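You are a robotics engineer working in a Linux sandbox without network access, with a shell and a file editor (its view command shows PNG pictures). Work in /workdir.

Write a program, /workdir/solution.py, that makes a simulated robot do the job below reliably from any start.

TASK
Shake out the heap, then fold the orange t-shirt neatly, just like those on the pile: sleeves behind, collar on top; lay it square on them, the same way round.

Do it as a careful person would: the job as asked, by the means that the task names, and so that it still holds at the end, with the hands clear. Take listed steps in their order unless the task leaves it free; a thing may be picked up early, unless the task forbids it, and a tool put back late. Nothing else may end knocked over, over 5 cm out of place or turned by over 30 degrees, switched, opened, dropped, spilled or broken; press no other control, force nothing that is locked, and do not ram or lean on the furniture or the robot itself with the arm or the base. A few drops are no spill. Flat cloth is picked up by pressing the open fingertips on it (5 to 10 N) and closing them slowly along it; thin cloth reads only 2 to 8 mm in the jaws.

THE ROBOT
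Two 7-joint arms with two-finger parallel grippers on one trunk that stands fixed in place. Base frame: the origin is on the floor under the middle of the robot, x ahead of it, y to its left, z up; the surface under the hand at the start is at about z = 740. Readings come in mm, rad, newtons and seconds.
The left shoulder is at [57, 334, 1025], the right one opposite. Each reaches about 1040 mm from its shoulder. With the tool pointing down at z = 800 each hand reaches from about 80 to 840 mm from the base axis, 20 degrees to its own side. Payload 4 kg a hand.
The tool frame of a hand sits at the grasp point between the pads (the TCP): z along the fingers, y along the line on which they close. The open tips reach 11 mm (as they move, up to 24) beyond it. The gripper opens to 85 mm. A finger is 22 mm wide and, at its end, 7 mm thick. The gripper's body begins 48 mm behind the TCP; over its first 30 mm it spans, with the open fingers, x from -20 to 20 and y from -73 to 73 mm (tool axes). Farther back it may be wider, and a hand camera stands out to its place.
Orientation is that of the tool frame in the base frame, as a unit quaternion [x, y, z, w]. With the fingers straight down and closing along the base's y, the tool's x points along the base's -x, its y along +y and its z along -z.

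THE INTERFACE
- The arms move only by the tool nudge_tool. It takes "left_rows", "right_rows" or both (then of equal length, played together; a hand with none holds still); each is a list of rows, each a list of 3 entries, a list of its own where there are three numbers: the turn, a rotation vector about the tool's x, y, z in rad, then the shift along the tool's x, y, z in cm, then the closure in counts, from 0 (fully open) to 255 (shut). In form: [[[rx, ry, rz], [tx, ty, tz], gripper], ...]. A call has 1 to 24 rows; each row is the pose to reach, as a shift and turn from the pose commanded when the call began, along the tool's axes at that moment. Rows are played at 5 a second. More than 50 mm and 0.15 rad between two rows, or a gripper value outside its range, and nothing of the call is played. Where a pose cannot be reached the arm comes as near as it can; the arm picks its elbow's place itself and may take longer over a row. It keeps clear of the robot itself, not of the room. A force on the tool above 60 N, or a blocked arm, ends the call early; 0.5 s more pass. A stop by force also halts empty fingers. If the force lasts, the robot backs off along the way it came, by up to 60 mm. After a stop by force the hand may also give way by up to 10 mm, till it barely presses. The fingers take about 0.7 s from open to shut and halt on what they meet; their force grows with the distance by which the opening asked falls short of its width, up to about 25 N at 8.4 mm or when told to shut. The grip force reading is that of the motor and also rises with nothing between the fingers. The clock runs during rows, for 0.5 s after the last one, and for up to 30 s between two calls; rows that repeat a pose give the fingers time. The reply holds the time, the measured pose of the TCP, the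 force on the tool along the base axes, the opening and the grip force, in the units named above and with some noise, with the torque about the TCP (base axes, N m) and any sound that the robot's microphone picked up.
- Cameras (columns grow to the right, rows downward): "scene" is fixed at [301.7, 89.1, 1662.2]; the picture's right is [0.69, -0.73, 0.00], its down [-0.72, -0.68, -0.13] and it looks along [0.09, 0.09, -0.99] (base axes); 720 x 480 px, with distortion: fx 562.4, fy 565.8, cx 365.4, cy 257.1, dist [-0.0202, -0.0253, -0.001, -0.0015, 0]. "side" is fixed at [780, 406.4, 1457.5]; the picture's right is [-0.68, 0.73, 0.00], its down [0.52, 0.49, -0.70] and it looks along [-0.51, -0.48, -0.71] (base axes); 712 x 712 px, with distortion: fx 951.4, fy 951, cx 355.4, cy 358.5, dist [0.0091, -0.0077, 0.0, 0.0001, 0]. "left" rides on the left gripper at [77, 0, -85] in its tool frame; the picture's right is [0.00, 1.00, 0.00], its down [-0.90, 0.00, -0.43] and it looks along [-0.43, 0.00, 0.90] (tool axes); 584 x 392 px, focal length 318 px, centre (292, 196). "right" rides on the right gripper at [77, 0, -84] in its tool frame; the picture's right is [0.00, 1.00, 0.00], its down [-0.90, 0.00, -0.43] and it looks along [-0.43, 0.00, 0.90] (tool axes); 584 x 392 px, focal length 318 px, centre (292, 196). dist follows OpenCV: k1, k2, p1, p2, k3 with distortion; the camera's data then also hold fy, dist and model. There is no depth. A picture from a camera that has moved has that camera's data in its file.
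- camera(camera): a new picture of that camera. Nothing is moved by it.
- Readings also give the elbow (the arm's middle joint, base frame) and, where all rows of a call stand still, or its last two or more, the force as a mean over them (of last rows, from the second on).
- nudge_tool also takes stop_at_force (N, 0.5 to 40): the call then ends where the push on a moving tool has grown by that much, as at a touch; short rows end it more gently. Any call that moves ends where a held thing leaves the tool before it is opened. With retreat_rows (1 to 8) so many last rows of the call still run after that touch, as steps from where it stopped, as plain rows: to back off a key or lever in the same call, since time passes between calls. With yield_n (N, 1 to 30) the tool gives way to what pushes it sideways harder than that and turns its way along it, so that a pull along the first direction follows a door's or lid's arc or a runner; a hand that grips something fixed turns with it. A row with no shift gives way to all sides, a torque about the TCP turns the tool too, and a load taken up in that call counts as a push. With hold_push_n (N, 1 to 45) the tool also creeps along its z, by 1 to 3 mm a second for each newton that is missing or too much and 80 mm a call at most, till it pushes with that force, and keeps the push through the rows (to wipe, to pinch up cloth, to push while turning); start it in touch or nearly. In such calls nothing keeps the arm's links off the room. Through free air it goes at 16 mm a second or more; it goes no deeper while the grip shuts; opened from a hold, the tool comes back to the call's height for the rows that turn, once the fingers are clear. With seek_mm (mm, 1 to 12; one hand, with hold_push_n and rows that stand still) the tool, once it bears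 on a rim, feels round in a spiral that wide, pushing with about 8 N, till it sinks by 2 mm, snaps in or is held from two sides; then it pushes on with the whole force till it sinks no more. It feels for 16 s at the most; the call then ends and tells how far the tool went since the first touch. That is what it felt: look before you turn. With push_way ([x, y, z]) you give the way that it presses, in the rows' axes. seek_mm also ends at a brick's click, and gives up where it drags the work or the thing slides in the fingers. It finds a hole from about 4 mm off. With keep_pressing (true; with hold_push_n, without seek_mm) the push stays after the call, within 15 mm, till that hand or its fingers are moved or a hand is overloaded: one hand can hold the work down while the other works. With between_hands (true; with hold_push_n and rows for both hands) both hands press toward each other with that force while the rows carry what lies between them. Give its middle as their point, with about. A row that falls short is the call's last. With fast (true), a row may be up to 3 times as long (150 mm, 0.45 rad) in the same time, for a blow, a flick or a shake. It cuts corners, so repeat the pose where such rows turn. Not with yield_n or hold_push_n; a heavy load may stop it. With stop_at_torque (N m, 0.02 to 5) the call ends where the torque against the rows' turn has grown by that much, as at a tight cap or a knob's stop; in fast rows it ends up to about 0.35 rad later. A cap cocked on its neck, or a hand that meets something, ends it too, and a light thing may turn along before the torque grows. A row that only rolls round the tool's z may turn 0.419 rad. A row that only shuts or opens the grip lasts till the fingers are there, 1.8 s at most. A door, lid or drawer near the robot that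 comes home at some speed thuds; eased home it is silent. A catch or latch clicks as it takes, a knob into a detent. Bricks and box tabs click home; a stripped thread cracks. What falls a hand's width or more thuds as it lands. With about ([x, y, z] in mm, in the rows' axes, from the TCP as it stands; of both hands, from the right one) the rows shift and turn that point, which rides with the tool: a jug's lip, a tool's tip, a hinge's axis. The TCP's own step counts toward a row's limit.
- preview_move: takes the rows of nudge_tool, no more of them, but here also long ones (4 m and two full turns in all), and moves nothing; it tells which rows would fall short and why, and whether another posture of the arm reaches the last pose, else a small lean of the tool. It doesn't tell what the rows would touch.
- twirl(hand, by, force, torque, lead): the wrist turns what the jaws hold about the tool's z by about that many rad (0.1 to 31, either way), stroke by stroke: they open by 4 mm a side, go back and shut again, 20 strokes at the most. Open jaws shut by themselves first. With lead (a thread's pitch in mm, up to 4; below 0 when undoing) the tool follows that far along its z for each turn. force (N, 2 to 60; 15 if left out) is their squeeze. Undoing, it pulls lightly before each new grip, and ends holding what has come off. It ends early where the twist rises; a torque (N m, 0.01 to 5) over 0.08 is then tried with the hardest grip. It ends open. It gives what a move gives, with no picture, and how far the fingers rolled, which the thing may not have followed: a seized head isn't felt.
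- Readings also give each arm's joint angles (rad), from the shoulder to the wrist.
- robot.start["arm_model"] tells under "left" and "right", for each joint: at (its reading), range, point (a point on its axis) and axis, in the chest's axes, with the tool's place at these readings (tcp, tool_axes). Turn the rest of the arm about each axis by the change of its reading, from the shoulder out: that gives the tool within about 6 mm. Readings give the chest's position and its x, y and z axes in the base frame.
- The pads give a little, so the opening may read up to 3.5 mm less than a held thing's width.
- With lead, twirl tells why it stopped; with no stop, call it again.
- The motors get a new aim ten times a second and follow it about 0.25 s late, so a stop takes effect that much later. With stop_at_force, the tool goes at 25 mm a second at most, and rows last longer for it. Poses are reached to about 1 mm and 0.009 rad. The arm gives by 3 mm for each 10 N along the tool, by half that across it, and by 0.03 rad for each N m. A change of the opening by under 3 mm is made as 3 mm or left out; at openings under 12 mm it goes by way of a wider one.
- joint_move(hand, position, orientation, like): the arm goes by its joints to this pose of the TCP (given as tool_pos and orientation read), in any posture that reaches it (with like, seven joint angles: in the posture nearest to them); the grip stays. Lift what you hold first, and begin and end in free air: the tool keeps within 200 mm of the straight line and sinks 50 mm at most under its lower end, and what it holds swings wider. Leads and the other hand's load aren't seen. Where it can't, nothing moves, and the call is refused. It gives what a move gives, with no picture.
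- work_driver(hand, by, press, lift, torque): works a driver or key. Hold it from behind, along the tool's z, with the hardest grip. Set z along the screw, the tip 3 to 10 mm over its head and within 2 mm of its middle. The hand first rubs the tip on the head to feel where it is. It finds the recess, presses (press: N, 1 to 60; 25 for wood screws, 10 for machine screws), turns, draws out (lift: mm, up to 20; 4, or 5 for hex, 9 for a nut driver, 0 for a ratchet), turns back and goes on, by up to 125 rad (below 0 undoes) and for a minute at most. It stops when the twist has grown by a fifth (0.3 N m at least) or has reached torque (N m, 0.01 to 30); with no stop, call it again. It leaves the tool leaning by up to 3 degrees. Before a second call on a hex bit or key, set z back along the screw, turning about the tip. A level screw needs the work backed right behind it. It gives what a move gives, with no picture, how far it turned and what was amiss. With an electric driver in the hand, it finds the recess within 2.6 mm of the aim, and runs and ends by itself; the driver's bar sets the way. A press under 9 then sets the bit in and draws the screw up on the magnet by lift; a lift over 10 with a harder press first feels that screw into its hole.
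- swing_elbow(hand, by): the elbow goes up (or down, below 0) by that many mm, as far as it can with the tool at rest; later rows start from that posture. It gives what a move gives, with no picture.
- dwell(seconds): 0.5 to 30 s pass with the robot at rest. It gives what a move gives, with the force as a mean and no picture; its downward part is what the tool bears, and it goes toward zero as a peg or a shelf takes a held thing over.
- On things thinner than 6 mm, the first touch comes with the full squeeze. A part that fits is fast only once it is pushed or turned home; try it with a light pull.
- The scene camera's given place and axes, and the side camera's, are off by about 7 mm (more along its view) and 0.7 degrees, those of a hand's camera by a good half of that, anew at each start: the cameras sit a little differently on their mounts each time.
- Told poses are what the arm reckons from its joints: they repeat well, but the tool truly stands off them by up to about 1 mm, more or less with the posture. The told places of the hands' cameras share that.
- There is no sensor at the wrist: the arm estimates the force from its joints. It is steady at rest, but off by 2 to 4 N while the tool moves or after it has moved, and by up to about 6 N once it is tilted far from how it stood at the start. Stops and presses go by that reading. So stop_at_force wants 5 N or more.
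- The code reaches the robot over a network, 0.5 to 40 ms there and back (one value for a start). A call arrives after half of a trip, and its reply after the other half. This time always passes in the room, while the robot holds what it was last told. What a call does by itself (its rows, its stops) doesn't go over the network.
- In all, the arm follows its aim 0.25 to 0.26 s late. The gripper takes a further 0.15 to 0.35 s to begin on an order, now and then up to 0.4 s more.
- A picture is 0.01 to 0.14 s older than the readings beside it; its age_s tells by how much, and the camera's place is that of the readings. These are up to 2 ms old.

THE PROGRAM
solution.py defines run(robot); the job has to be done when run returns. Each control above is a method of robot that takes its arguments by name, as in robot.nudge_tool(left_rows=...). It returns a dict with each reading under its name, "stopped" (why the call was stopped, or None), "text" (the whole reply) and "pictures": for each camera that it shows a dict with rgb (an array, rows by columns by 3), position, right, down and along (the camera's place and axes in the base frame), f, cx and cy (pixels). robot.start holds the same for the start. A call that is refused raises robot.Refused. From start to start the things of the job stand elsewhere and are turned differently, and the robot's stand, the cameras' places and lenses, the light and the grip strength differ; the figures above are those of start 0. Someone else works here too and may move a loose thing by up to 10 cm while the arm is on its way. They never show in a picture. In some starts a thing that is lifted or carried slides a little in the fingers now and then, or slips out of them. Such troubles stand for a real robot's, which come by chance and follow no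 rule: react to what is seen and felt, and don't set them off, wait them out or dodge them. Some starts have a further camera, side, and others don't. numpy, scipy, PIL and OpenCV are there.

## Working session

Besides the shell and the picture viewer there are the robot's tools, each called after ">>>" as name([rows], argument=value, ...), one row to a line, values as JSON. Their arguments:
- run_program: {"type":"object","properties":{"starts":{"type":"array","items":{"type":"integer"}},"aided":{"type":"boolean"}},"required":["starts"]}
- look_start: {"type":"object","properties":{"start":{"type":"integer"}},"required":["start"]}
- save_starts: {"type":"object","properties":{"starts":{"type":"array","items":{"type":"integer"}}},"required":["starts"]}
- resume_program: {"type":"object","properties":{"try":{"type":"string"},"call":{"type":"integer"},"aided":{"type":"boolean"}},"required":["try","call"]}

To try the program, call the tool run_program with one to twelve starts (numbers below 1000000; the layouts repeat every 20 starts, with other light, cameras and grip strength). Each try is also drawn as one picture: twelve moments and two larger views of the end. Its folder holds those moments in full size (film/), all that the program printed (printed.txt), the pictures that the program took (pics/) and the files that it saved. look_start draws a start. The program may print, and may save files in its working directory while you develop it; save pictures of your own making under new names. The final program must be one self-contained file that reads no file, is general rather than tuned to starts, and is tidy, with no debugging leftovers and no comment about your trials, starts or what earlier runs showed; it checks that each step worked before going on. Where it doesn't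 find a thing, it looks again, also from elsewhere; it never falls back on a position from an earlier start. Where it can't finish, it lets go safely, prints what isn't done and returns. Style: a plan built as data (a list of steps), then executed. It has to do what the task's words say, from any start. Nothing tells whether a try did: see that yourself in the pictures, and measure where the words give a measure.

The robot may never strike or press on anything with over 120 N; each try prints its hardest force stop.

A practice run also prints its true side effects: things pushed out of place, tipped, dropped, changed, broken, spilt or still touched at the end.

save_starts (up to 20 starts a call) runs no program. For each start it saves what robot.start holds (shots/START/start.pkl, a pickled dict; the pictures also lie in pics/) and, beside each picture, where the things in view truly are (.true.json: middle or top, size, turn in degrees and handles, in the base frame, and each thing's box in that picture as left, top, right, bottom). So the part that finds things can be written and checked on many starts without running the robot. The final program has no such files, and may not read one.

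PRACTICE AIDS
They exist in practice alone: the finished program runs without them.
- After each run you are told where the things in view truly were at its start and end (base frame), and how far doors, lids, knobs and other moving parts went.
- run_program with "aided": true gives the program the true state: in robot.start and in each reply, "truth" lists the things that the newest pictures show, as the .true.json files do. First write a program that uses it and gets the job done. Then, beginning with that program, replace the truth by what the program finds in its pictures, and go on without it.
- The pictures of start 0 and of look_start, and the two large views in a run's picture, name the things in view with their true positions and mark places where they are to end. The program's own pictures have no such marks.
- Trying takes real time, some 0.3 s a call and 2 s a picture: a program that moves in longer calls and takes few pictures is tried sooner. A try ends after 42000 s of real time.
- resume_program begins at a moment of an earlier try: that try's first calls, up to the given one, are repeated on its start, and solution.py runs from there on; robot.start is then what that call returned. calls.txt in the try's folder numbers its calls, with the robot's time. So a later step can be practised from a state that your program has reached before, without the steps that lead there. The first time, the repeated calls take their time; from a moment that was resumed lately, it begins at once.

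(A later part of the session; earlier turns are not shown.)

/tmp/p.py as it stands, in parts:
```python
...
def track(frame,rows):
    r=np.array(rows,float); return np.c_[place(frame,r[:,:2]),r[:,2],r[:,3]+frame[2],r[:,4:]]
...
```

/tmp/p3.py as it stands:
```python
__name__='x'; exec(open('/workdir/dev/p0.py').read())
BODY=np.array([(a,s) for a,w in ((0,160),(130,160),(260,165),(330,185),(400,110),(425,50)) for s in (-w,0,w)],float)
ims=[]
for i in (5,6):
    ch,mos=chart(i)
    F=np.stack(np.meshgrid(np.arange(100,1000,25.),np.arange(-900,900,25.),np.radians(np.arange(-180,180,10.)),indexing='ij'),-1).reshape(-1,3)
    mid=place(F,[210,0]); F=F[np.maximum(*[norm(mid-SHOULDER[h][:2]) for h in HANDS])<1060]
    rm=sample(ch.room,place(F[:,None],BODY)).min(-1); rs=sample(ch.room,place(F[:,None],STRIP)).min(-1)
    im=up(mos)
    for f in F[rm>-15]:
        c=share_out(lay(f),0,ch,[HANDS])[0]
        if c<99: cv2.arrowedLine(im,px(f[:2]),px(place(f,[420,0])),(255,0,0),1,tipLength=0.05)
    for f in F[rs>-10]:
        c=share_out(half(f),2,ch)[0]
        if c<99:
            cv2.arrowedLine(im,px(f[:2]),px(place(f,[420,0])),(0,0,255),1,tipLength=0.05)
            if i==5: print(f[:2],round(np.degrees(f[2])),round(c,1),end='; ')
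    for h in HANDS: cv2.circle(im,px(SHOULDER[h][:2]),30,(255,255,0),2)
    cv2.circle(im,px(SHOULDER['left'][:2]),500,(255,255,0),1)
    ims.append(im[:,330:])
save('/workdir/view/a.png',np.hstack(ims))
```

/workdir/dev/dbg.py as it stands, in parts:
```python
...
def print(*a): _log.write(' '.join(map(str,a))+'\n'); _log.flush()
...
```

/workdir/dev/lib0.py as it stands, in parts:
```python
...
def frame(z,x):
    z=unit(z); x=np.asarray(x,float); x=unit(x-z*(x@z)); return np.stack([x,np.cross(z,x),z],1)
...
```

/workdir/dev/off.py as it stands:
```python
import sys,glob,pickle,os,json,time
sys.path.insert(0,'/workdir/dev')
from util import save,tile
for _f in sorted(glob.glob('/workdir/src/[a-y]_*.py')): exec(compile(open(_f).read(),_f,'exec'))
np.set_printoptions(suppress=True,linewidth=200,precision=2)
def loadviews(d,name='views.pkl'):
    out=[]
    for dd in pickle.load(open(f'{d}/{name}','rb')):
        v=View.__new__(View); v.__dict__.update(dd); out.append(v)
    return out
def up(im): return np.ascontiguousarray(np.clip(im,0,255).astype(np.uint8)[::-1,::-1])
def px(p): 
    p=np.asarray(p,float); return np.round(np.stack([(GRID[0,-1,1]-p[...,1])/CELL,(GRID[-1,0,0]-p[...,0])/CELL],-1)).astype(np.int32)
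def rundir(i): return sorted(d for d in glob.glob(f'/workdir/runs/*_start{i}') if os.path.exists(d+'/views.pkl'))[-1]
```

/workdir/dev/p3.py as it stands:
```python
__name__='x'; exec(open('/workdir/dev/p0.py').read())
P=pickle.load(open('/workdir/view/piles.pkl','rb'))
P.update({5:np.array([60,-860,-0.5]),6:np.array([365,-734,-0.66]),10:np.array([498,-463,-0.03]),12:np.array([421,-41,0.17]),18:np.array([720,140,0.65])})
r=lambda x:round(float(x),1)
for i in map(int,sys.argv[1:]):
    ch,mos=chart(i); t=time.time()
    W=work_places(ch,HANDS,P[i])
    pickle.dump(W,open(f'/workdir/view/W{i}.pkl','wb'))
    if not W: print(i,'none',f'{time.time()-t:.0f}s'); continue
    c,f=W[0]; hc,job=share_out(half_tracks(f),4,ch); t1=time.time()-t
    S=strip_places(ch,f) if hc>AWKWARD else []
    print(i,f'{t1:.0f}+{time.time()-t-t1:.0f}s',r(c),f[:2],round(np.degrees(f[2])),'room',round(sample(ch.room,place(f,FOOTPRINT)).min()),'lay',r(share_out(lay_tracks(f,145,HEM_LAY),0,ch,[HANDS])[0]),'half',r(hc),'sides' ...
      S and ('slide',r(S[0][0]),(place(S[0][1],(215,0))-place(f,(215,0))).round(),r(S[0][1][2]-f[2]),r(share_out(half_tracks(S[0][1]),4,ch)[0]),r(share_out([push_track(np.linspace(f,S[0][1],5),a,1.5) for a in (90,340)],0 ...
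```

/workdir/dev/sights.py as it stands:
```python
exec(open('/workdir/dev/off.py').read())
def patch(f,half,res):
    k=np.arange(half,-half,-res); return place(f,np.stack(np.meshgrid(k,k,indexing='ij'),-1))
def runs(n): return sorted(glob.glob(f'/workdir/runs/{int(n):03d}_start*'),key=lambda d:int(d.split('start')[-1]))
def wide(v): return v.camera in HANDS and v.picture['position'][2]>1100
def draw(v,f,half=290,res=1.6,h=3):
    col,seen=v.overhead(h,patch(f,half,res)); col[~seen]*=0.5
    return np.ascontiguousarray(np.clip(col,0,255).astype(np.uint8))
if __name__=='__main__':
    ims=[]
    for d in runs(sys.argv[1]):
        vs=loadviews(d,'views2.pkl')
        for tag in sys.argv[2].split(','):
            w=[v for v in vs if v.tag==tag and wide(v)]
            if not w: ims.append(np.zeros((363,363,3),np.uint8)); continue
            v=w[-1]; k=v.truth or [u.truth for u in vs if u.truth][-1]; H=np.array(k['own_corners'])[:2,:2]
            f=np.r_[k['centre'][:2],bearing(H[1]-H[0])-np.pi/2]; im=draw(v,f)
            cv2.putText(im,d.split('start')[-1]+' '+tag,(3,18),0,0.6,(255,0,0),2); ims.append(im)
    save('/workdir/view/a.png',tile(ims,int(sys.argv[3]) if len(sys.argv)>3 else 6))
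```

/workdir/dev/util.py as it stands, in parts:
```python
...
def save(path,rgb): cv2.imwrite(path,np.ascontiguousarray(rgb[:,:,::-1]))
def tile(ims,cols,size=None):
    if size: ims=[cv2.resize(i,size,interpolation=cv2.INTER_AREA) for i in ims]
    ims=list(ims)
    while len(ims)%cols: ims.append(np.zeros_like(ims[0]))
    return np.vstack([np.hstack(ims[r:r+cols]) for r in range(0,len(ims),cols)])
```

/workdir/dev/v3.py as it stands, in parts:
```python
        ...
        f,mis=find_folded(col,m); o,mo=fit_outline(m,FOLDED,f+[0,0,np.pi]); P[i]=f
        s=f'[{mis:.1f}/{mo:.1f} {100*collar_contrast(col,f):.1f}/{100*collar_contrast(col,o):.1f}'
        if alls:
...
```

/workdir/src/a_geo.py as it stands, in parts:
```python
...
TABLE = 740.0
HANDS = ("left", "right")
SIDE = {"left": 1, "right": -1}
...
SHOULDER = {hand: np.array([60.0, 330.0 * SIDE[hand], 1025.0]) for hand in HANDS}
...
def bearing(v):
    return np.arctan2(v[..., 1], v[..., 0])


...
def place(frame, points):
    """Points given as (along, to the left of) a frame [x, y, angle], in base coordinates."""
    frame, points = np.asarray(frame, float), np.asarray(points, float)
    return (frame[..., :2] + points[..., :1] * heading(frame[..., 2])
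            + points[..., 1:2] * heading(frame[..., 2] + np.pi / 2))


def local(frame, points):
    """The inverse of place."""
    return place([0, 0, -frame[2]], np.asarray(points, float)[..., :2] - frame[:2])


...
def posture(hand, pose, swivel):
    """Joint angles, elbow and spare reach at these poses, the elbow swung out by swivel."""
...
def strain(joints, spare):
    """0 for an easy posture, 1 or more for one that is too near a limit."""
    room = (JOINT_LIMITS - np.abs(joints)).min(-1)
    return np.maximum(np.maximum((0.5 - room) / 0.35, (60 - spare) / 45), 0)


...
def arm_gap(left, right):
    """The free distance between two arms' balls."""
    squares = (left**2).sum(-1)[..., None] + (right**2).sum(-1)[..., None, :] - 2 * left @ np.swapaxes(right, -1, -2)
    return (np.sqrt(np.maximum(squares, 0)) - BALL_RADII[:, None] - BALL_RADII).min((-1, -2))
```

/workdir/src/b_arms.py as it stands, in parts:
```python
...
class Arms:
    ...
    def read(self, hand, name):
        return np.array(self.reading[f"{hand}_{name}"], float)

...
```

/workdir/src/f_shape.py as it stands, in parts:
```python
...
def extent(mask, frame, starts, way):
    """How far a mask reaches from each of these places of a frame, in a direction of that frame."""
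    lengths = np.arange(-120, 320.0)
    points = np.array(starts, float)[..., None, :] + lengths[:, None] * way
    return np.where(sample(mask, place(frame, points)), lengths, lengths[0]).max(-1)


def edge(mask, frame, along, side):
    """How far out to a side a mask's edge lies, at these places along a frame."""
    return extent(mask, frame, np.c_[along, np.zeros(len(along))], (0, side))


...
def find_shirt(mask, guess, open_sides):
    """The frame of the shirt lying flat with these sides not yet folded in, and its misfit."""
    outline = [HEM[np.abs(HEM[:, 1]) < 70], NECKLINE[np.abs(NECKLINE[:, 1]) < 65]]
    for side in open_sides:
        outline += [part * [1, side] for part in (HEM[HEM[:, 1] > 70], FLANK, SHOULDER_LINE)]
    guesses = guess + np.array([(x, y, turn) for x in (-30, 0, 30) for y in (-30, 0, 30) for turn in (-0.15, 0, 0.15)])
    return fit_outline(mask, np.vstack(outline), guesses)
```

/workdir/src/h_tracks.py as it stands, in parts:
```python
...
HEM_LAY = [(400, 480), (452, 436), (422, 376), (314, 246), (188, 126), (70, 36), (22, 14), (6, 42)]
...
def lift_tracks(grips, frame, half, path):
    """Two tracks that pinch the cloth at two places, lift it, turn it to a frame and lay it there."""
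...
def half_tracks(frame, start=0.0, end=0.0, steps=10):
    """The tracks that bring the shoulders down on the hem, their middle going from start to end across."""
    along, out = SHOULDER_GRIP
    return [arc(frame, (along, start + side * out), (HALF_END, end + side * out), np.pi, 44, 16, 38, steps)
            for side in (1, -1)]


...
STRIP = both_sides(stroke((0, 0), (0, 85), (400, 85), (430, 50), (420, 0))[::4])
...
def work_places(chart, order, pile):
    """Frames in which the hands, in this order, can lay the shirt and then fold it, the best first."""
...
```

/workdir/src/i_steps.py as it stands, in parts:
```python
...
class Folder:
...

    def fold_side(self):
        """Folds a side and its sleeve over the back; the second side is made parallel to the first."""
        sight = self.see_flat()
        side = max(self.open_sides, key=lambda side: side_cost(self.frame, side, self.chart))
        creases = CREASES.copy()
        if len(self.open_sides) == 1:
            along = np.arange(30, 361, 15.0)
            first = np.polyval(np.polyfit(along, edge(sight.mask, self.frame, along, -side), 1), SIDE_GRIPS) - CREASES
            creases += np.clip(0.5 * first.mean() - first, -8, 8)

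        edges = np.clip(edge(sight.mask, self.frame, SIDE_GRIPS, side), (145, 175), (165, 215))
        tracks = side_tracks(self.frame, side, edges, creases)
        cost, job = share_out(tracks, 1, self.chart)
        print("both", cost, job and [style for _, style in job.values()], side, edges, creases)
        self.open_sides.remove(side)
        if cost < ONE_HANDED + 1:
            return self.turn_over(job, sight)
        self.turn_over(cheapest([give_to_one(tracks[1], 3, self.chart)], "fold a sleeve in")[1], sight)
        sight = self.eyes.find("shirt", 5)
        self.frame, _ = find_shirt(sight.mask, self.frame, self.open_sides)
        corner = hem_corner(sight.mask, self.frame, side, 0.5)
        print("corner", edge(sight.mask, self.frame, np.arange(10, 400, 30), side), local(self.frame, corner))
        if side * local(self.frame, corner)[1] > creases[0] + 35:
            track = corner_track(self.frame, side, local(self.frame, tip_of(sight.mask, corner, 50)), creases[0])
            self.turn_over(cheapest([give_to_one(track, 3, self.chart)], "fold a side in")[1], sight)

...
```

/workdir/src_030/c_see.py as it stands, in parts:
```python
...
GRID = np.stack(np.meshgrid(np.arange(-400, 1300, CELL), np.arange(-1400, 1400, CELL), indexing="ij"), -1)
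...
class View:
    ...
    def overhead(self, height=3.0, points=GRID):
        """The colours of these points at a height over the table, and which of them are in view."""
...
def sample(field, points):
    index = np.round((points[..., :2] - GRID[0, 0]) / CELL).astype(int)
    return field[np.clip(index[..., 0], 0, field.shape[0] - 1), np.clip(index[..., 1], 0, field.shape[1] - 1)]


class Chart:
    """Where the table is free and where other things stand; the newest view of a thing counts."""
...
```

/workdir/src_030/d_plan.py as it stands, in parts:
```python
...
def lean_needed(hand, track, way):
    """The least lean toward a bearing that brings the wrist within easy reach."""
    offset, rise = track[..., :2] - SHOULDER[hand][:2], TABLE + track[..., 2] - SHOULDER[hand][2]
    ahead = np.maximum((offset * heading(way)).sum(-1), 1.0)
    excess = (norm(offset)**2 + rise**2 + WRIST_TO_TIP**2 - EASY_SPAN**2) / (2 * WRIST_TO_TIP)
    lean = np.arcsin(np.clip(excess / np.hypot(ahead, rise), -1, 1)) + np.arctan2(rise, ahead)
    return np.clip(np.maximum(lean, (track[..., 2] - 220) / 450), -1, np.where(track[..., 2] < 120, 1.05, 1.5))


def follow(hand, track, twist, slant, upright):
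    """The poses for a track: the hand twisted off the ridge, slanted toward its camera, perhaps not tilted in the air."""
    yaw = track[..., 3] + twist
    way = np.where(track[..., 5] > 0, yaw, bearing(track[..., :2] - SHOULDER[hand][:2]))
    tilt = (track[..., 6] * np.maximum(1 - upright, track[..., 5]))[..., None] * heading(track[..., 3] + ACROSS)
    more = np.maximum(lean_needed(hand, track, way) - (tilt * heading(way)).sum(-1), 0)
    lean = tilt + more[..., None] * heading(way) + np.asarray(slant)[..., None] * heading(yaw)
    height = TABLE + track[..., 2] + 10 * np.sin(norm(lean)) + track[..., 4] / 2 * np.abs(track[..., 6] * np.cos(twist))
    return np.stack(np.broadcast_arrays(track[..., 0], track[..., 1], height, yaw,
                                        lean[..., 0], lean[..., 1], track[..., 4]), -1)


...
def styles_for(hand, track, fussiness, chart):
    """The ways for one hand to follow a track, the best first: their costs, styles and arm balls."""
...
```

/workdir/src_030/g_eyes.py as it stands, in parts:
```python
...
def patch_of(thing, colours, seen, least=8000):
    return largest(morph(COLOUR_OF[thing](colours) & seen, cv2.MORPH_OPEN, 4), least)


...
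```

View /workdir/view/a.png

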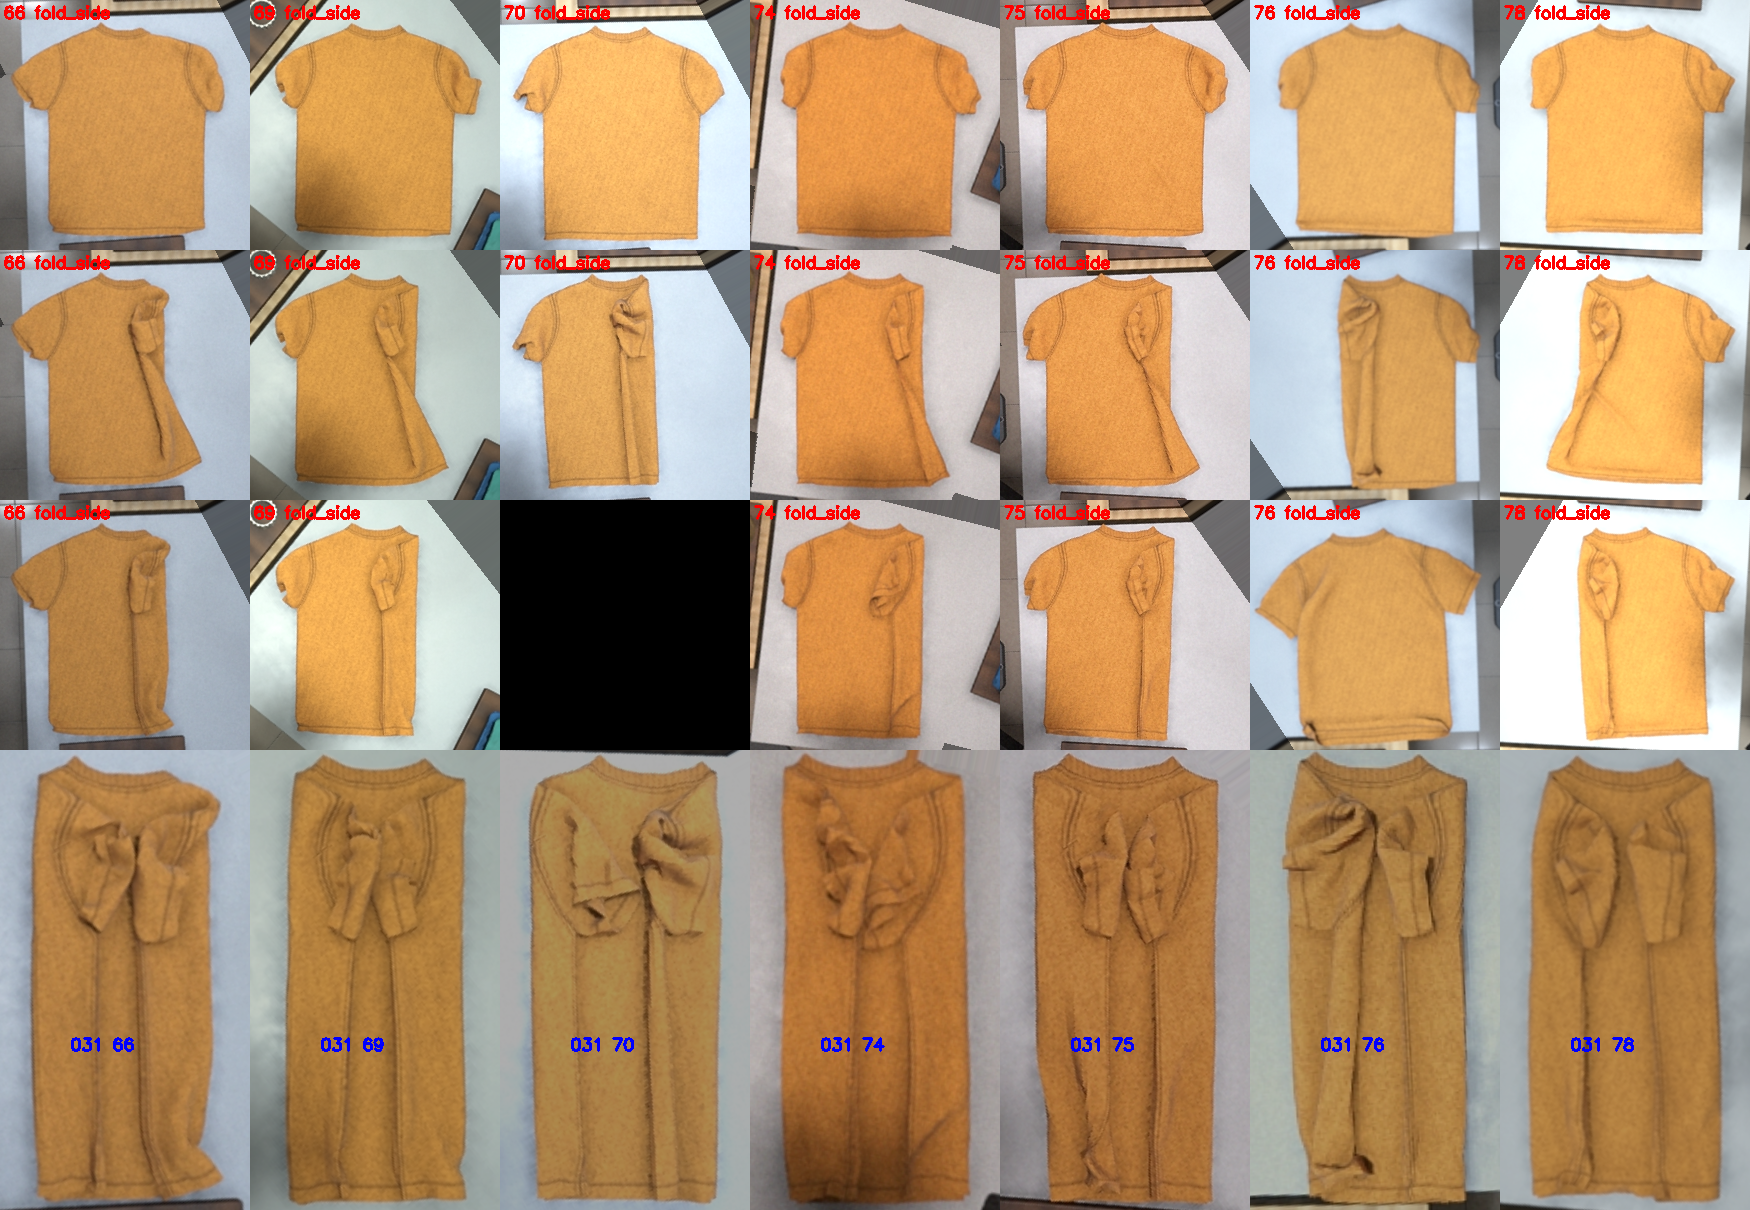

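```bash
cd /workdir; cat dev/p0.py; cat > dev/room.py <<'E'
exec(open('/workdir/dev/sights.py').read().split("if __name__")[0])
ims=[]
for r in sys.argv[1:]:
    d='/workdir/runs/'+r; room,things,pile,frame=pickle.load(open(d+'/state.pkl','rb'))
    im=np.zeros(GRID.shape[:2]+(3,),np.float32)
    for v in loadviews(d,'views2.pkl'):
        if v.camera in HANDS and v.tip[2]-TABLE>220 and v.tag in ('survey','spread'):
            c,s=v.overhead(0); im[s]=c[s]
    im[np.abs(room)<2]=(255,0,0); im=up(im)
    for h in HANDS: cv2.circle(im,tuple(px(SHOULDER[h][:2])),6,(0,255,0),-1); cv2.circle(im,tuple(px(SHOULDER[h][:2])),450,(0,255,0),1)
    ims.append(im[50:750,350:1400] if frame[1]<-300 else im[50:750,175:1225])
save('/workdir/view/a.png',cv2.resize(tile(ims,2),None,fx=0.8,fy=0.8,interpolation=cv2.INTER_AREA))
E
python dev/room.py 030_start65 031_start62
```

```text
exec(open('/workdir/dev/off.py').read())
def chart(i):
    c=Chart(); d,mos=pickle.load(open(f'/workdir/view/chart{i}.pkl','rb')); c.__dict__.update(d); return c,mos
def track(frame,rows):
    r=np.array(rows,float); return np.c_[place(frame,r[:,:2]),r[:,2],r[:,3]+frame[2],r[:,4:]]
def side(f,g): return [track(f,[[a,g*s0,0,0,36,1],[a,g*(s0+s1)/2,45,0,0,0],[a,g*s1,10,0,0,0]]) for a,s0,s1 in ((20,148,58),(330,168,38))]
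def half(f): return [track(f,[[400,s,0,np.pi/2,40,1],[200,s,160,np.pi/2,0,0],[0,s,25,np.pi/2,0,0]]) for s in (62,-62)]
def lay(f): return [track(f,[[a,s,z,np.pi/2,0,0] for a,z in ((430,430),(200,140),(12,14))]) for s in (145,-145)]
FLAT=np.array([(a,s) for a,w in ((0,160),(130,160),(260,170),(300,215),(350,215),(400,110),(425,50)) for s in (-w,0,w)],float)
STRIP=np.array([(a,s) for a in (0,140,280,425) for s in (-95,0,95)],float)
if __name__=='__main__':
  i=int(sys.argv[1]); ch,mos=chart(i)
  F=np.stack(np.meshgrid(np.arange(100,1000,40.),np.arange(-900,900,40.),np.radians(np.arange(-180,180,15.)),indexing='ij'),-1).reshape(-1,3)
  def ok(shape,m):
    P=place(F[:,None],shape); mid=place(F,[210,0])
    return (sample(ch.room,P).min(-1)>m)&(np.maximum(*[norm(mid-SHOULDER[h][:2]) for h in HANDS])<1060)
  A=F[ok(FLAT,0)]; B=F[ok(STRIP,5)]
  print(len(A),len(B)); t=time.time()
  for f in A[::max(1,len(A)//10)]: share_out(side(f,1),1,ch)
  print((time.time()-t)/10)
```

View /workdir/view/a.png

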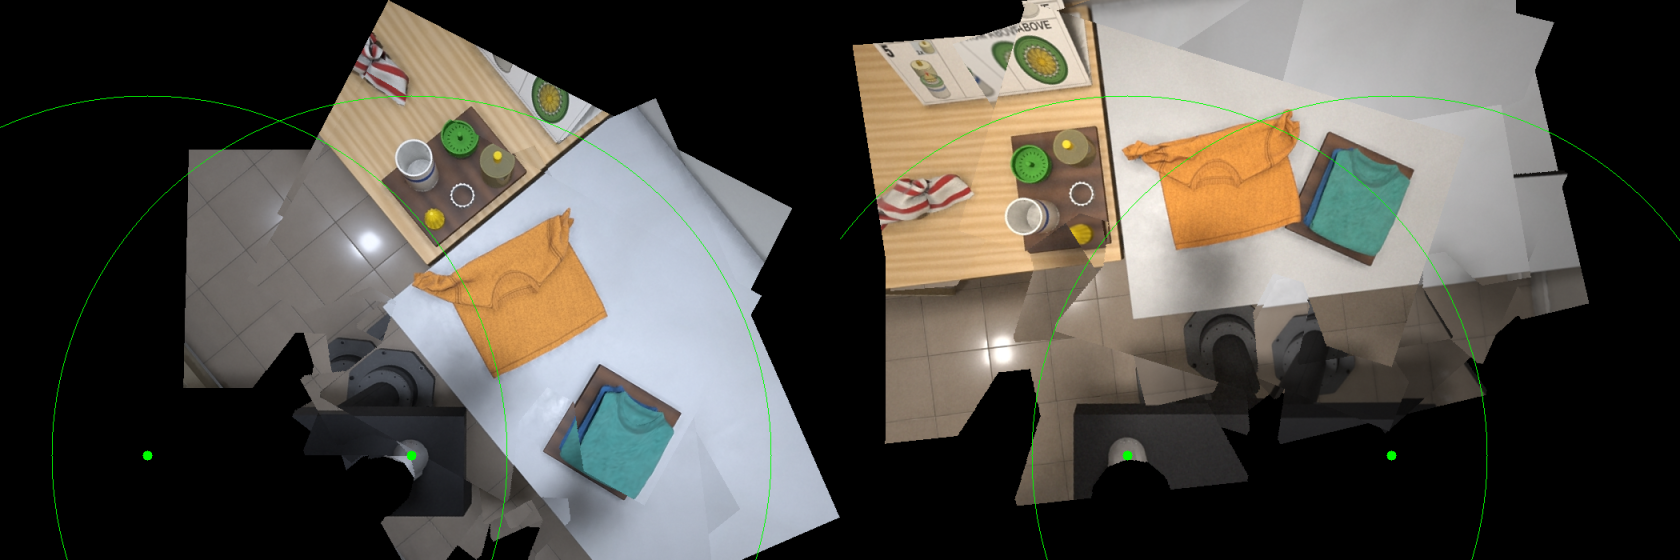

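```bash
cd /workdir; grep -E "^shake|^hem" runs/030_start65/log.txt | cut -c1-200; cat > dev/p5.py <<'E'
exec(open('/workdir/dev/off.py').read())
ch=Chart(); ch.room,ch.to_things,pile,frame=pickle.load(open('/workdir/runs/030_start65/state.pkl','rb'))
def why(tracks,fuss):
    out=[]
    for order in (HANDS,HANDS[::-1]):
        g=dict(zip(order,tracks)); R=[styles_for(h,g[h],fuss,ch) for h in HANDS]
        if not len(R[0][0]) or not len(R[1][0]): out.append((len(R[0][0]),len(R[1][0]))); continue
        gaps=np.array([arm_gap(b[None],R[1][2][:200]) for b in R[0][2][:60]]); m=gaps.min(-1); i,j=np.unravel_index(m.argmax(),m.shape)
        out.append((len(R[0][0]),len(R[1][0]),round(R[0][0][i],1),R[0][1][i],gaps[i,j].round()))
    return out
hem=np.array([328.2,-682.13,0.51]); W=work_places(ch,HANDS,pile); print(pile,W)
for s in (0,50,100,150):
    grips=[place(hem,(12+s,g*147)) for g in (1,-1)]
    print(s,why(lift_tracks(grips,W[0][1],145,HEM_LAY),0.5)[0])
for f in ([190,-620,0.5],[260,-580,0.5],[300,-560,0.6],[330,-520,0.6],[330,-500,0.3],[380,-450,0.0]):
    f=np.array(f,float); print(f,sample(ch.room,place(f,STRIP)).min(),why(half_tracks(f),4))
E
python dev/p5.py
```

```text
shake 6.482035680085919 [ 240.   -680.      0.42] [array([ 404.09, -472.12]), array([ 395.77, -685.15])] [array([-2.62,  0.  ,  0.  ,  0.45]), array([-2.88,  0.3 ,  0.  ,  0.9 ])]
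hem [ 328.2  -682.13    0.51] 2.846472 [-20.29 -37.82] 0
[ 115.22 -829.37    5.78] [(np.float64(14.231025564199797), array([ 240. , -720. ,    0.7])), (np.float64(14.302415595871473), array([ 240.  , -720.  ,    0.63])), (np.float64(14.302415595871473), array([ 240.  , -720.  ,    0.63])), (np.float64(14.432188354050277), array([ 254.  , -734.  ,    0.63])), (np.float64(14.543002026752033), array([ 254. , -720. ,    0.7])), (np.float64(14.754141886169847), array([ 226.  , -706.  ,    0.63])), (np.float64(15.156347164276706), array([ 226.  , -706.  ,    0.56])), (np.float64(17.603679593023884), array([ 240.  , -680.  ,    0.21])), (np.float64(18.33073085944316), array([ 240.  , -720.  ,    0.42])), (np.float64(19.498523507819485), array([ 240.  , -680.  ,    0.42])), (np.float64(20.30173771265851), array([ 200.  , -640.  ,    0.42])), (np.float64(22.82784932236809), array([ 200.  , -680.  ,    0.42]))]
0 (20, 145, np.float64(0.5), array([2.88, 0.  , 0.  , 0.45]), array([ 39.,  38.,  46.,  83., 124., 120., 124., 133., 138., 118.,  59., -11., -37., -44.]))
50 (25, 145, np.float64(0.4), array([2.88, 0.  , 0.  , 0.45]), array([ 83.,  83.,  76., 103., 128., 121., 124., 133., 138., 118.,  59., -11., -37., -44.]))
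100 (25, 145, np.float64(0.4), array([2.88, 0.  , 0.  , 0.45]), array([121., 120.,  99., 118., 131., 123., 124., 133., 138., 118.,  59., -11., -37., -44.]))
150 (28, 145, np.float64(0.4), array([-3.14,  0.  ,  0.  ,  0.45]), array([110., 110., 122., 132., 144., 138., 135., 147., 149., 118.,  59., -11., -37., -44.]))
[ 190.  -620.     0.5] -14.0 [(81, 321, np.float64(2.9), array([2.62, 0.3 , 1.  , 0.9 ]), array([108., 110., 110., 111., 111., 111., 112.,  85.,  47.,  14., -12., -26., -50.])), (0, 135)]
[ 260.  -580.     0.5] -93.17519 [(75, 335, np.float64(1.2), array([-3.14,  0.  ,  1.  ,  0.45]), array([ 88.,  88.,  86.,  87.,  90.,  94.,  98., 102., 104.,  76.,  45.,  16.,  -9.])), (0, 92)]
[ 300.  -560.     0.6] -136.38144 [(86, 307, np.float64(2.6), array([2.62, 0.3 , 1.  , 0.45]), array([107., 109., 109., 109., 110., 110., 110., 111., 111., 100.,  75.,  56.,  27.])), (12, 104, np.float64(15.0), array([-3.14,  0.  ,  1.  ,  0.45]), array([-57., -56., -61., -57., -50., -42., -38., -36., -33., -29., -25., -23., -21.]))]
[ 330.  -520.     0.6] -184.80011 [(98, 261, np.float64(1.0), array([-3.14,  0.  ,  1.  ,  0.45]), array([70., 69., 68., 70., 73., 77., 81., 84., 88., 91., 93., 77., 53.])), (27, 95, np.float64(16.8), array([-2.88,  0.3 ,  0.  ,  0.9 ]), array([-39., -38., -49., -49., -49., -49., -49., -49., -48., -48., -48., -47., -46.]))]
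[ 330.  -500.     0.3] -181.95667 [(40, 183, np.float64(10.3), array([-3.14,  0.  ,  1.  ,  0.45]), array([110., 112.,  91.,  89.,  88.,  88.,  87.,  87.,  85.,  83.,  82.,  82.,  75.])), (0, 23)]
[ 380. -450.    0.] -199.5753 [(0, 39), (0, 30)]
```

```bash
cd /workdir; cat > dev/ed.py <<'E'
def sub(f,a,b):
    f=f if '/' in f else [p for p in __import__('glob').glob('/workdir/src/'+f+'_*.py')][0]
    s=open(f).read(); assert s.count(a)==1,(f,s.count(a),a); open(f,'w').write(s.replace(a,b))
E
python - <<'E'
exec(open('/workdir/dev/ed.py').read())
sub('d','''def follow(hand''','''def way_to_reach(hand, points):
    """The bearing toward which a hand best leans: away from its shoulder, and round the other arm's foot."""
    across = np.clip((-SIDE[hand] * points[..., 1] - 100) / 200, 0, 1)
    return bearing(points - SHOULDER[hand][:2]) - SIDE[hand] * across * np.clip((380 - points[..., 0]) / 350, 0, 0.6)


def follow(hand''')
sub('d','yaw, bearing(track[..., :2] - SHOULDER[hand][:2]))','yaw, way_to_reach(hand, track[..., :2]))')
E
python dev/p5.py | cut -c1-420; grep -n "" dev/p3.py | head -0; python dev/p3.py 5 6 14 15 17 2
```

```text
[ 115.22 -829.37    5.78] [(np.float64(13.162386782627099), array([ 240. , -720. ,    0.7])), (np.float64(13.428963218711981), array([ 254. , -734. ,    0.7])), (np.float64(13.581229382253227), array([ 226.  , -706.  ,    0.63])), (np.float64(13.616852945084744), array([ 226. , -706. ,    0.7])), (np.float64(13.684190430592533), array([ 240.  , -720.  ,    0.63])), (np.float64(13.684190430592533), array([ 240.  , -72
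0 (0, 145)
50 (0, 145)
100 (0, 145)
150 (1, 145, np.float64(3.0), array([-2.62,  0.3 ,  0.  ,  0.9 ]), array([-41., -43.,  89., 111., 139., 165., 158., 177., 167.,  89.,  41.,  45.,  43.,  36.]))
[ 190.  -620.     0.5] -14.0 [(60, 321, np.float64(1.4), array([-3.14,  0.  ,  1.  ,  0.45]), array([ 84.,  85.,  86.,  88.,  92.,  97., 101., 102., 103.,  95.,  91.,  86.,  71.])), (0, 135)]
[ 260.  -580.     0.5] -93.17519 [(58, 335, np.float64(5.7), array([-2.09,  0.  ,  1.  ,  0.45]), array([103., 101.,  97.,  98., 101., 103., 106., 107., 107., 107., 103.,  99.,  93.])), (5, 92, np.float64(12.1), array([-2.62,  0.  ,  0.  ,  0.45]), array([-50., -51., -55., -52., -54., -53., -52., -52., -52., -42., -41., -37., -27.]))]
[ 300.  -560.     0.6] -136.38144 [(78, 307, np.float64(3.1), array([-2.36,  0.  ,  1.  ,  0.45]), array([ 98., 101.,  98., 100., 103., 106., 106., 107., 107., 107., 107., 105., 101.])), (20, 104, np.float64(15.7), array([-2.62,  0.  ,  0.  ,  0.45]), array([-56., -56., -54., -54., -54., -54., -53., -52., -51., -56., -52., -48., -45.]))]
[ 330.  -520.     0.6] -184.80011 [(97, 261, np.float64(1.6), array([2.88, 0.3 , 1.  , 0.45]), array([107., 109., 109., 109., 109., 110., 110., 110., 110., 110., 110.,  99.,  83.])), (31, 95, np.float64(17.1), array([-2.88,  0.3 ,  0.  ,  0.9 ]), array([-39., -38., -49., -49., -49., -49., -49., -49., -48., -48., -48., -49., -52.]))]
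[ 330.  -500.     0.3] -181.95667 [(40, 183, np.float64(10.2), array([-2.62,  0.  ,  1.  ,  0.45]), array([107., 108., 104., 103., 101., 100.,  99.,  97.,  96.,  95.,  95.,  95.,  97.])), (0, 23)]
[ 380. -450.    0.] -199.5753 [(0, 39), (0, 30)]
5 5+2s 13.9 [ 240. -734.] 44 room 13 lay 1.3 half 100.0 sides [1.4, 3.8] ('slide', 3.8, array([-60.,  60.]), -0.2, 2.7, 0.9)
6 5+2s 11.6 [ 466. -626.] 48 room 7 lay 0.3 half 4.9 sides [0.9, 3.8] ('slide', 5.0, array([-20.,  20.]), 0.0, 3.6, 1.2)
14 5+5s 12.0 [ 346. -414.] -8 room 16 lay 0.7 half 100.0 sides [1.5, 1.9] ('slide', 6.7, array([ 20., -40.]), 0.4, 6.0, 1.0)
15 6+3s 12.0 [ 334. -614.] 36 room -2 lay 0.2 half 4.1 sides [1.2, 3.6] ('slide', 5.0, array([-60.,  60.]), 0.1, 3.5, 0.8)
17 6+2s 12.3 [ 400. -654.] 40 room 14 lay 0.3 half 8.2 sides [1.4, 3.7] ('slide', 4.5, array([-40.,  60.]), 0.1, 3.0, 2.1)
2 12+33s 8.9 [506. 106.] 0 room 31 lay 0.2 half 10.2 sides [0.8, 0.7] ('slide', 6.6, array([-40.,  20.]), -0.4, 5.9, 0.3)
```

```bash
cd /workdir; cat > dev/p6.py <<'E'
exec(open('/workdir/dev/p5.py').read().split('hem=np')[0])
hem=np.array([328.2,-682.13,0.51]); f=np.array([240,-720,0.7])
t=lift_tracks([place(hem,(42,g*147)) for g in (1,-1)],f,145,HEM_LAY)[0]
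for st in ((2.88,0,0,0.45),(2.88,0,0,0.0),(-0.26,0,0,0.45)):
    p=follow('left',t,*st[:3]); j,e,sp=posture('left',p,st[3]); print(np.c_[t[:,:3],j,sp,strain(j,sp)][[0,2,4,6,7,9,10,11,12]])
E
python dev/p6.py
```

```text
[[ 293.09 -533.33    0.      1.16    1.31   -0.47    0.78    0.78    0.46   -0.4    54.39    0.12]
 [ 300.98 -524.14  134.4     1.06    1.12   -0.5     0.78    0.34    0.6    -0.03   54.15    0.13]
 [ 380.33 -432.79  393.6     0.97    0.75   -0.58    0.76    0.56    0.92   -0.19   51.5     0.19]
 [ 452.53 -351.41  480.      0.81    0.63   -0.62    0.75    0.53    1.01   -0.13   50.51    0.21]
 [ 492.3  -317.91  436.      0.76    0.66   -0.61    0.76    0.52    1.07   -0.06   51.14    0.2 ]
 [ 386.75 -406.81  246.      0.97    0.9    -0.54    0.77    0.53    1.01   -0.24   53.22    0.15]
 [ 290.38 -487.98  126.      1.07    1.1    -0.5     0.78    0.35    0.75   -0.23   54.14    0.13]
 [ 200.13 -564.     36.      1.06    1.35   -0.46    0.79   -0.71    0.44    0.69   55.9     0.09]
 [ 163.41 -594.93   14.      1.15    1.53   -0.45    0.44   -0.7     0.66    0.57   17.63    0.94]]
[[ 293.09 -533.33    0.      1.3     1.28    0.      0.78   -0.03    0.38    0.05   54.39    0.12]
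 [ 300.98 -524.14  134.4     1.22    1.09    0.      0.78   -0.36    0.6     0.32   54.15    0.13]
 [ 380.33 -432.79  393.6     1.17    0.71   -0.      0.76    0.      0.87    0.04   51.5     0.19]
 [ 452.53 -351.41  480.      1.05    0.58    0.      0.75    0.      0.96    0.08   50.51    0.21]
 [ 492.3  -317.91  436.      0.98    0.62    0.      0.76    0.      1.02    0.15   51.14    0.2 ]
 [ 386.75 -406.81  246.      1.15    0.86    0.      0.77   -0.      0.96   -0.02   53.22    0.15]
 [ 290.38 -487.98  126.      1.23    1.06    0.      0.78   -0.27    0.75    0.05   54.14    0.13]
 [ 200.13 -564.     36.      1.21    1.32    0.      0.79   -1.3     0.6     0.9    55.9     0.09]
 [ 163.41 -594.93   14.      1.23    1.52    0.      0.44   -1.21    0.75    0.67   17.63    0.94]]
[[ 293.09 -533.33    0.     -1.83   -1.52   -0.79    0.     -2.36    1.63   -3.13 -161.54    4.92]
 [ 300.98 -524.14  134.4     1.06    1.12   -0.5     0.78    0.34    0.6     3.11   54.15    1.6 ]
 [ 380.33 -432.79  393.6     0.97    0.75   -0.58    0.76    0.56    0.92    2.95   51.5     1.14]
 [ 452.53 -351.41  480.      0.81    0.63   -0.62    0.75    0.53    1.01    3.01   50.51    1.3 ]
 [ 492.3  -317.91  436.      0.76    0.66   -0.61    0.76    0.52    1.07    3.08   51.14    1.51]
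 [ 386.75 -406.81  246.      0.97    0.9    -0.54    0.77    0.53    1.01    2.9    53.22    0.99]
 [ 290.38 -487.98  126.      1.07    1.1    -0.5     0.78    0.35    0.75    2.91   54.14    1.02]
 [ 200.13 -564.     36.      1.06    1.35   -0.46    0.79   -0.71    0.44   -2.46   55.9     0.09]
 [ 163.41 -594.93   14.      1.15    1.53   -0.45    0.44   -0.7     0.66   -2.57   17.63    0.94]]
```

```bash
cd /workdir; python - <<'E'
exec(open('/workdir/dev/ed.py').read())
sub('d','np.clip((380 - points[..., 0]) / 350, 0, 0.6)','np.clip((370 - points[..., 0]) / 480, 0, 0.5)')
sub('d','< 120, 1.05, 1.5)','< 120, 1.12, 1.5)')
E
python dev/p5.py | cut -c1-220 | head -7;  python dev/p3.py 5 6 7 9 14 15 17 18
```

```text
[ 115.22 -829.37    5.78] [(np.float64(12.861837316514308), array([ 240. , -720. ,    0.7])), (np.float64(13.208447473096218), array([ 226. , -706. ,    0.7])), (np.float64(13.33833281395341), array([ 254. , -734. ,    0
0 (12, 145, np.float64(0.8), array([2.62, 0.  , 0.  , 0.45]), array([ 96.,  96.,  82.,  97., 120., 110., 113., 124., 131., 118.,  82.,  72.,  71.,  72.]))
50 (12, 145, np.float64(0.6), array([2.88, 0.  , 0.  , 0.45]), array([ 83.,  83.,  94., 107., 128., 121., 124., 133., 138., 118.,  82.,  72.,  71.,  72.]))
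100 (12, 145, np.float64(0.5), array([-3.14,  0.  ,  0.  ,  0.45]), array([ 79.,  78., 120., 148., 108.,  88.,  84.,  95., 106., 145.,  96.,  72.,  71.,  72.]))
150 (12, 145, np.float64(0.4), array([-3.14,  0.  ,  0.  ,  0.45]), array([110., 110., 122., 132., 144., 138., 135., 147., 149., 118.,  82.,  72.,  71.,  72.]))
[ 190.  -620.     0.5] -14.0 [(48, 321, np.float64(1.0), array([-3.14,  0.  ,  1.  ,  0.45]), array([ 84.,  85.,  86.,  88.,  92.,  97., 102., 102.,  88.,  71.,  62.,  58.,  53.])), (0, 135)]
[ 260.  -580.     0.5] -93.17519 [(70, 335, np.float64(1.2), array([-3.14,  0.  ,  1.  ,  0.45]), array([ 88.,  88.,  86.,  87.,  90.,  94.,  98., 102., 106., 103.,  84.,  72.,  64.])), (5, 92, np.float64(13.0), array([-
5 5+2s 13.7 [ 240. -734.] 40 room 10 lay 0.9 half 100.0 sides [1.6, 3.6] ('slide', 4.4, array([-60.,  60.]), -0.2, 3.1, 1.5)
6 5+2s 11.1 [ 466. -626.] 48 room 7 lay 0.3 half 4.5 sides [0.9, 3.8] ('slide', 5.1, array([-20.,  20.]), 0.0, 3.8, 1.2)
7 13+0s 9.2 [ 480. -600.] 48 room 27 lay 0.3 half 3.3 sides [1.0, 3.8] []
9 9+0s 9.1 [ 466. -600.] 44 room 12 lay 0.4 half 1.9 sides [0.9, 4.1] []
14 5+5s 12.0 [ 346. -414.] -8 room 16 lay 0.7 half 100.0 sides [1.5, 1.9] ('slide', 7.6, array([ 20., -40.]), 0.4, 6.9, 1.0)
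15 6+3s 12.0 [ 346. -626.] 36 room -3 lay 0.2 half 4.1 sides [1.1, 3.6] ('slide', 5.8, array([-80.,  80.]), 0.1, 4.1, 1.1)
17 6+2s 12.2 [ 400. -654.] 40 room 14 lay 0.3 half 7.6 sides [1.2, 3.7] ('slide', 5.3, array([-40.,  60.]), 0.1, 3.8, 2.2)
18 7+0s 7.6 [414. 614.] -52 room 32 lay 0.2 half 2.3 sides [3.6, 1.1] []
```

```bash
cd /workdir; tail -9 runs/031_start78/log.txt | cut -c1-250; tail -9 runs/031_start78/calls.txt | cut -c1-330; grep -B3 -A3 "changes.*2524" runs/031_start75/log.txt | cut -c1-200; sed -n '/== fold_in_half/,$p' runs/030_start72/log.txt | cut -c1-200
```

```text
== air
NOTE hem 10.0 area 96
NOTE air 2.7 254
   !move None {'left': 51} fast [-3.06 -1.15 -1.57  0.74 -1.32  1.76  0.32]
   !move a hand fell short {'left': 95} fast [-3.06 -1.12 -1.53  1.   -1.33  1.69  0.64]
[ 35] approach t 332.3 l p[673 555 952] F[0.1, 1.2, -0.5] w37.8 r p[547  93 920] F[-2.6, -0.3, -0.2] w37.8
SETBACK the left arm found no way: it found no way there; nothing moved
[  0]  t 332.3 l p[673 555 952] F[0.1, 1.2, -0.5] w37.8 r p[547  93 920] F[-2.6, -0.3, -0.2] w37.8
   truth [[615, 272, 742], [698, 369, 742], [474, 596, 741], [400, 371, 743]] neck [401.0, 574.0, 744.0] open 0.67 top 777.0
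123 310.0 s nudge_tool
124 313.3 s nudge_tool
125 316.2 s nudge_tool
126 316.2 s camera
127 323.9 s nudge_tool
128 326.8 s nudge_tool
129 329.9 s nudge_tool
130 332.3 s nudge_tool
131 332.4 s camera
== undo_folds
NOTE undo 13.8 ['right'] [402.84   0.63]
[ 37] approach t 213.7 l p[ 380  431 1076] F[-1.0, -0.1, -1.3] w85.2 r p[ 655 -385  850] F[1.1, -1.2, -2.5] w38.0
changes [np.float64(2524.0)]
SETBACK the shirt has been moved
[  1]  t 213.7 l p[ 380  431 1076] F[-1.0, -0.1, -1.3] w85.2 r p[ 655 -385  850] F[1.1, -1.2, -2.5] w38.0
   truth [[348, -654, 757], [319, -589, 761], [566, -411, 763], [585, -462, 752]] neck [661.0, -368.0, 742.0] open 0.51 top 776.0
== fold_in_half
flat [575.14 457.06  -1.39] 4.019124 L [65. 81. 89. 88. 87. 85. 86. 85.] R [91. 92. 94. 95. 94. 93. 96. 95.]
half -5.0 -4.0 1.9347402093686088 [array([0.  , 0.  , 0.  , 0.45]), array([-3.14, -0.3 ,  0.  ,  0.45])]
[ 50] approach t 301.6 l p[709  69 851] F[1.6, 1.6, -1.2] w44.5 r p[579  45 852] F[-0.1, 1.2, -1.2] w44.5
changes [np.float64(0.0), np.float64(0.0)]
[ 17] press t 303.4 l p[711  69 744] F[0.1, 0.8, 2.1] w44.5 r p[580  45 745] F[-1.1, -0.3, -0.1] w44.5
[ 87] pinch t 306.8 l p[706  91 744] F[1.8, -0.1, 4.6] w4.5 r p[576  66 745] F[0.1, 0.2, 1.9] w0.0
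SETBACK a pinch did not take enough of the cloth
[  0]  t 306.8 l p[706  91 744] F[1.8, -0.1, 4.6] w4.5 r p[576  66 745] F[0.1, 0.2, 1.9] w0.0
   truth [[533, 438, 762], [625, 441, 772], [632, 157, 766], [603, 171, 755]] neck [657.0, 68.0, 748.0] open 0.49 top 780.0
```

```bash
cd /workdir; cat > dev/g1.py <<'E'
exec(open('/workdir/dev/sights.py').read().split("if __name__")[0])
ims=[]
for n in sys.argv[1].split(','):
  for d in runs(n):
    try: vs=loadviews(d,'views2.pkl')
    except Exception as e: continue
    prev=None
    for v in vs:
        if v.tag=='fold_side' and prev=='spread' and v.truth:
            col,seen=v.overhead(5); m=patch_of('shirt',col,seen); k=v.truth; H=np.array(k['own_corners'])[:2,:2]
            f,mis=find_shirt(m,np.r_[H.mean(0),bearing(np.array(k['neck'][:2])-H.mean(0))],[1,-1])
            a=np.arange(40,221,20.); w=edge(m,f,a,1)+edge(m,f,a,-1)
            hem=extent(m,f,np.c_[np.zeros(7),np.arange(-120,121,40)],(-1,0)); top=300+extent(m,f,np.c_[np.full(7,300),[-120,-85,-50,0,50,85,120]],(1,0))
            print(d[-11:].replace('_start',' '),f'{mis:.1f}','w',int(w.min()),int(np.median(w)),'hem',hem.astype(int),'top',top.astype(int),'true neck',local(f,k['neck']).round(),local(f,H).round().ravel())
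        prev=v.tag
E
python dev/g1.py 29,30,31
```

```text
029 49 2.1 w 316 319 hem [-3 -1  0  0  1 -2 -4] top [397 411 427 420 428 413 403] true neck [425.   4.] [   6. -161.    7.  158.]
029 50 6.2 w 319 324 hem [-6 -1  0  2  1  0 -3] top [409 424 442 431 439 422 411] true neck [429.   2.] [  12. -157.   20.  154.]
029 51 3.1 w 314 320 hem [ 1  1  1  2  2 -1 -3] top [398 413 433 422 435 417 402] true neck [424.   0.] [   9. -159.    6.  156.]
029 52 1.9 w 317 317 hem [-2 -1 -2 -1 -2 -3 -2] top [394 410 427 417 425 415 400] true neck [423.   8.] [   2. -157.   -0.  161.]
029 53 3.0 w 319 321 hem [-3 -1  1  1  0 -2 -2] top [399 412 432 424 434 414 401] true neck [427.  -1.] [   5. -161.    8.  148.]
029 54 3.2 w 322 323 hem [-3  0  0 -1 -4 -5 -4] top [397 409 421 418 423 414 399] true neck [421.  11.] [   9. -148.    6.  152.]
029 55 2.0 w 316 317 hem [-10  -6  -4  -2  -3  -1  -2] top [393 407 423 418 427 410 397] true neck [421.  -2.] [  16. -155.   -0.  155.]
029 56 2.7 w 319 319 hem [-4  0  0  0  0  0 -2] top [397 410 430 421 434 418 403] true neck [424.   1.] [   5. -160.    8.  161.]
029 57 4.3 w 306 310 hem [ -4  -5  -2  -2  -3  -7 -13] top [391 407 425 411 427 406 394] true neck [420.  -2.] [  11. -149.   16.  154.]
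029 58 2.7 w 312 315 hem [-4 -1  2  2 -1 -1 -2] top [398 411 429 423 434 415 402] true neck [425.   4.] [   8. -156.   12.  154.]
029 60 1.5 w 316 317 hem [-5 -1 -2 -2 -3 -1 -1] top [393 409 431 418 431 416 398] true neck [422.  -0.] [   6. -158.    4.  153.]
030 62 4.0 w 324 325 hem [-2 -1  2  3  1 -2 -5] top [395 410 420 422 432 417 403] true neck [419.  -5.] [  -2. -164.    2.  158.]
030 63 3.1 w 311 314 hem [ 0 -1 -2 -5 -6 -7 -6] top [392 406 424 415 427 410 398] true neck [419.   8.] [  -0. -162.   16.  131.]
030 66 1.5 w 316 317 hem [-4 -2 -1 -1 -3 -2 -3] top [396 409 429 419 431 415 400] true neck [424.  -0.] [   7. -158.   16.  147.]
030 67 2.2 w 318 320 hem [ 2  0 -4 -2 -2 -1 -2] top [396 409 428 417 432 412 398] true neck [420.   0.] [  -3. -163.    3.  155.]
030 69 2.7 w 319 320 hem [ 2  0  1  0  0 -1 -4] top [397 410 426 423 431 413 400] true neck [425.   3.] [   3. -163.    5.  154.]
030 70 3.4 w 311 319 hem [-12  -4  -4  -4  -4  -2  -4] top [386 405 421 412 426 409 395] true neck [425. -12.] [  36. -136.   16.  144.]
030 72 3.9 w 315 317 hem [ -4  -1  -3  -7  -8 -10 -11] top [385 402 424 412 425 405 395] true neck [415.   4.] [  15. -160.   20.  158.]
030 74 4.6 w 322 324 hem [ 2  4  3 -1  0 -2 -1] top [399 415 430 422 436 421 408] true neck [423.   6.] [   7. -160.    9.  154.]
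030 75 4.7 w 322 324 hem [-2  1  3  3  3  3  3] top [400 413 429 423 435 416 402] true neck [425.   6.] [  17. -157.    2.  158.]
030 76 2.8 w 316 316 hem [ 2  8 10  0 -2 -2 -2] top [399 411 430 419 432 416 401] true neck [423.   3.] [   7. -156.    6.  163.]
030 78 3.4 w 319 320 hem [-3 -3 -3 -1 -4 -7 -4] top [386 395 414 415 424 410 395] true neck [418.   2.] [   1. -164.   -5.  156.]
031 66 2.6 w 316 318 hem [-4 -2 -1  0 -1 -1 -3] top [399 408 413 421 433 419 406] true neck [425.  -1.] [   9. -158.   10.  156.]
031 66 10.5 w 300 303 hem [-4 -2  0 -1 -1 -3 -7] top [368 385 403 398 393 379 368] true neck [400. -11.] [  30. -151.   23.  133.]
031 69 3.3 w 319 321 hem [-2  0  1  2  2  0 -2] top [400 413 429 421 432 415 401] true neck [426.   8.] [   9. -162.    6.  155.]
031 70 3.3 w 312 316 hem [-3 -1  0  2  1  1  0] top [400 413 435 423 435 420 407] true neck [434.  -7.] [  11. -170.    7.  148.]
031 74 4.9 w 319 320 hem [-3  0  1  2  3  2 -1] top [402 417 433 427 434 425 412] true neck [429.  12.] [  10. -159.    4.  156.]
031 74 6.2 w 309 313 hem [-4 -4 -4 -1 -3 -3 -5] top [379 399 415 404 404 390 376] true neck [406.  -8.] [  25. -155.   31.  146.]
031 75 4.4 w 322 324 hem [-2  0 -1  1  1  0  2] top [402 413 432 425 432 418 406] true neck [425.  10.] [  12. -164.    3.  154.]
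031 76 2.6 w 316 317 hem [ 1  5  1 -1 -4 -6 -6] top [398 412 427 418 427 413 397] true neck [423.   5.] [   4. -157.   10.  160.]
031 76 5.3 w 293 303 hem [ 0  2 -1  0  1  1 -8] top [401 414 433 423 428 414 395] true neck [427.   7.] [  22. -151.   43.  120.]
031 78 2.1 w 319 319 hem [-2 -2 -2 -1 -2 -4 -2] top [394 407 423 417 425 413 399] true neck [421.   4.] [  -2. -162.    2.  160.]
```

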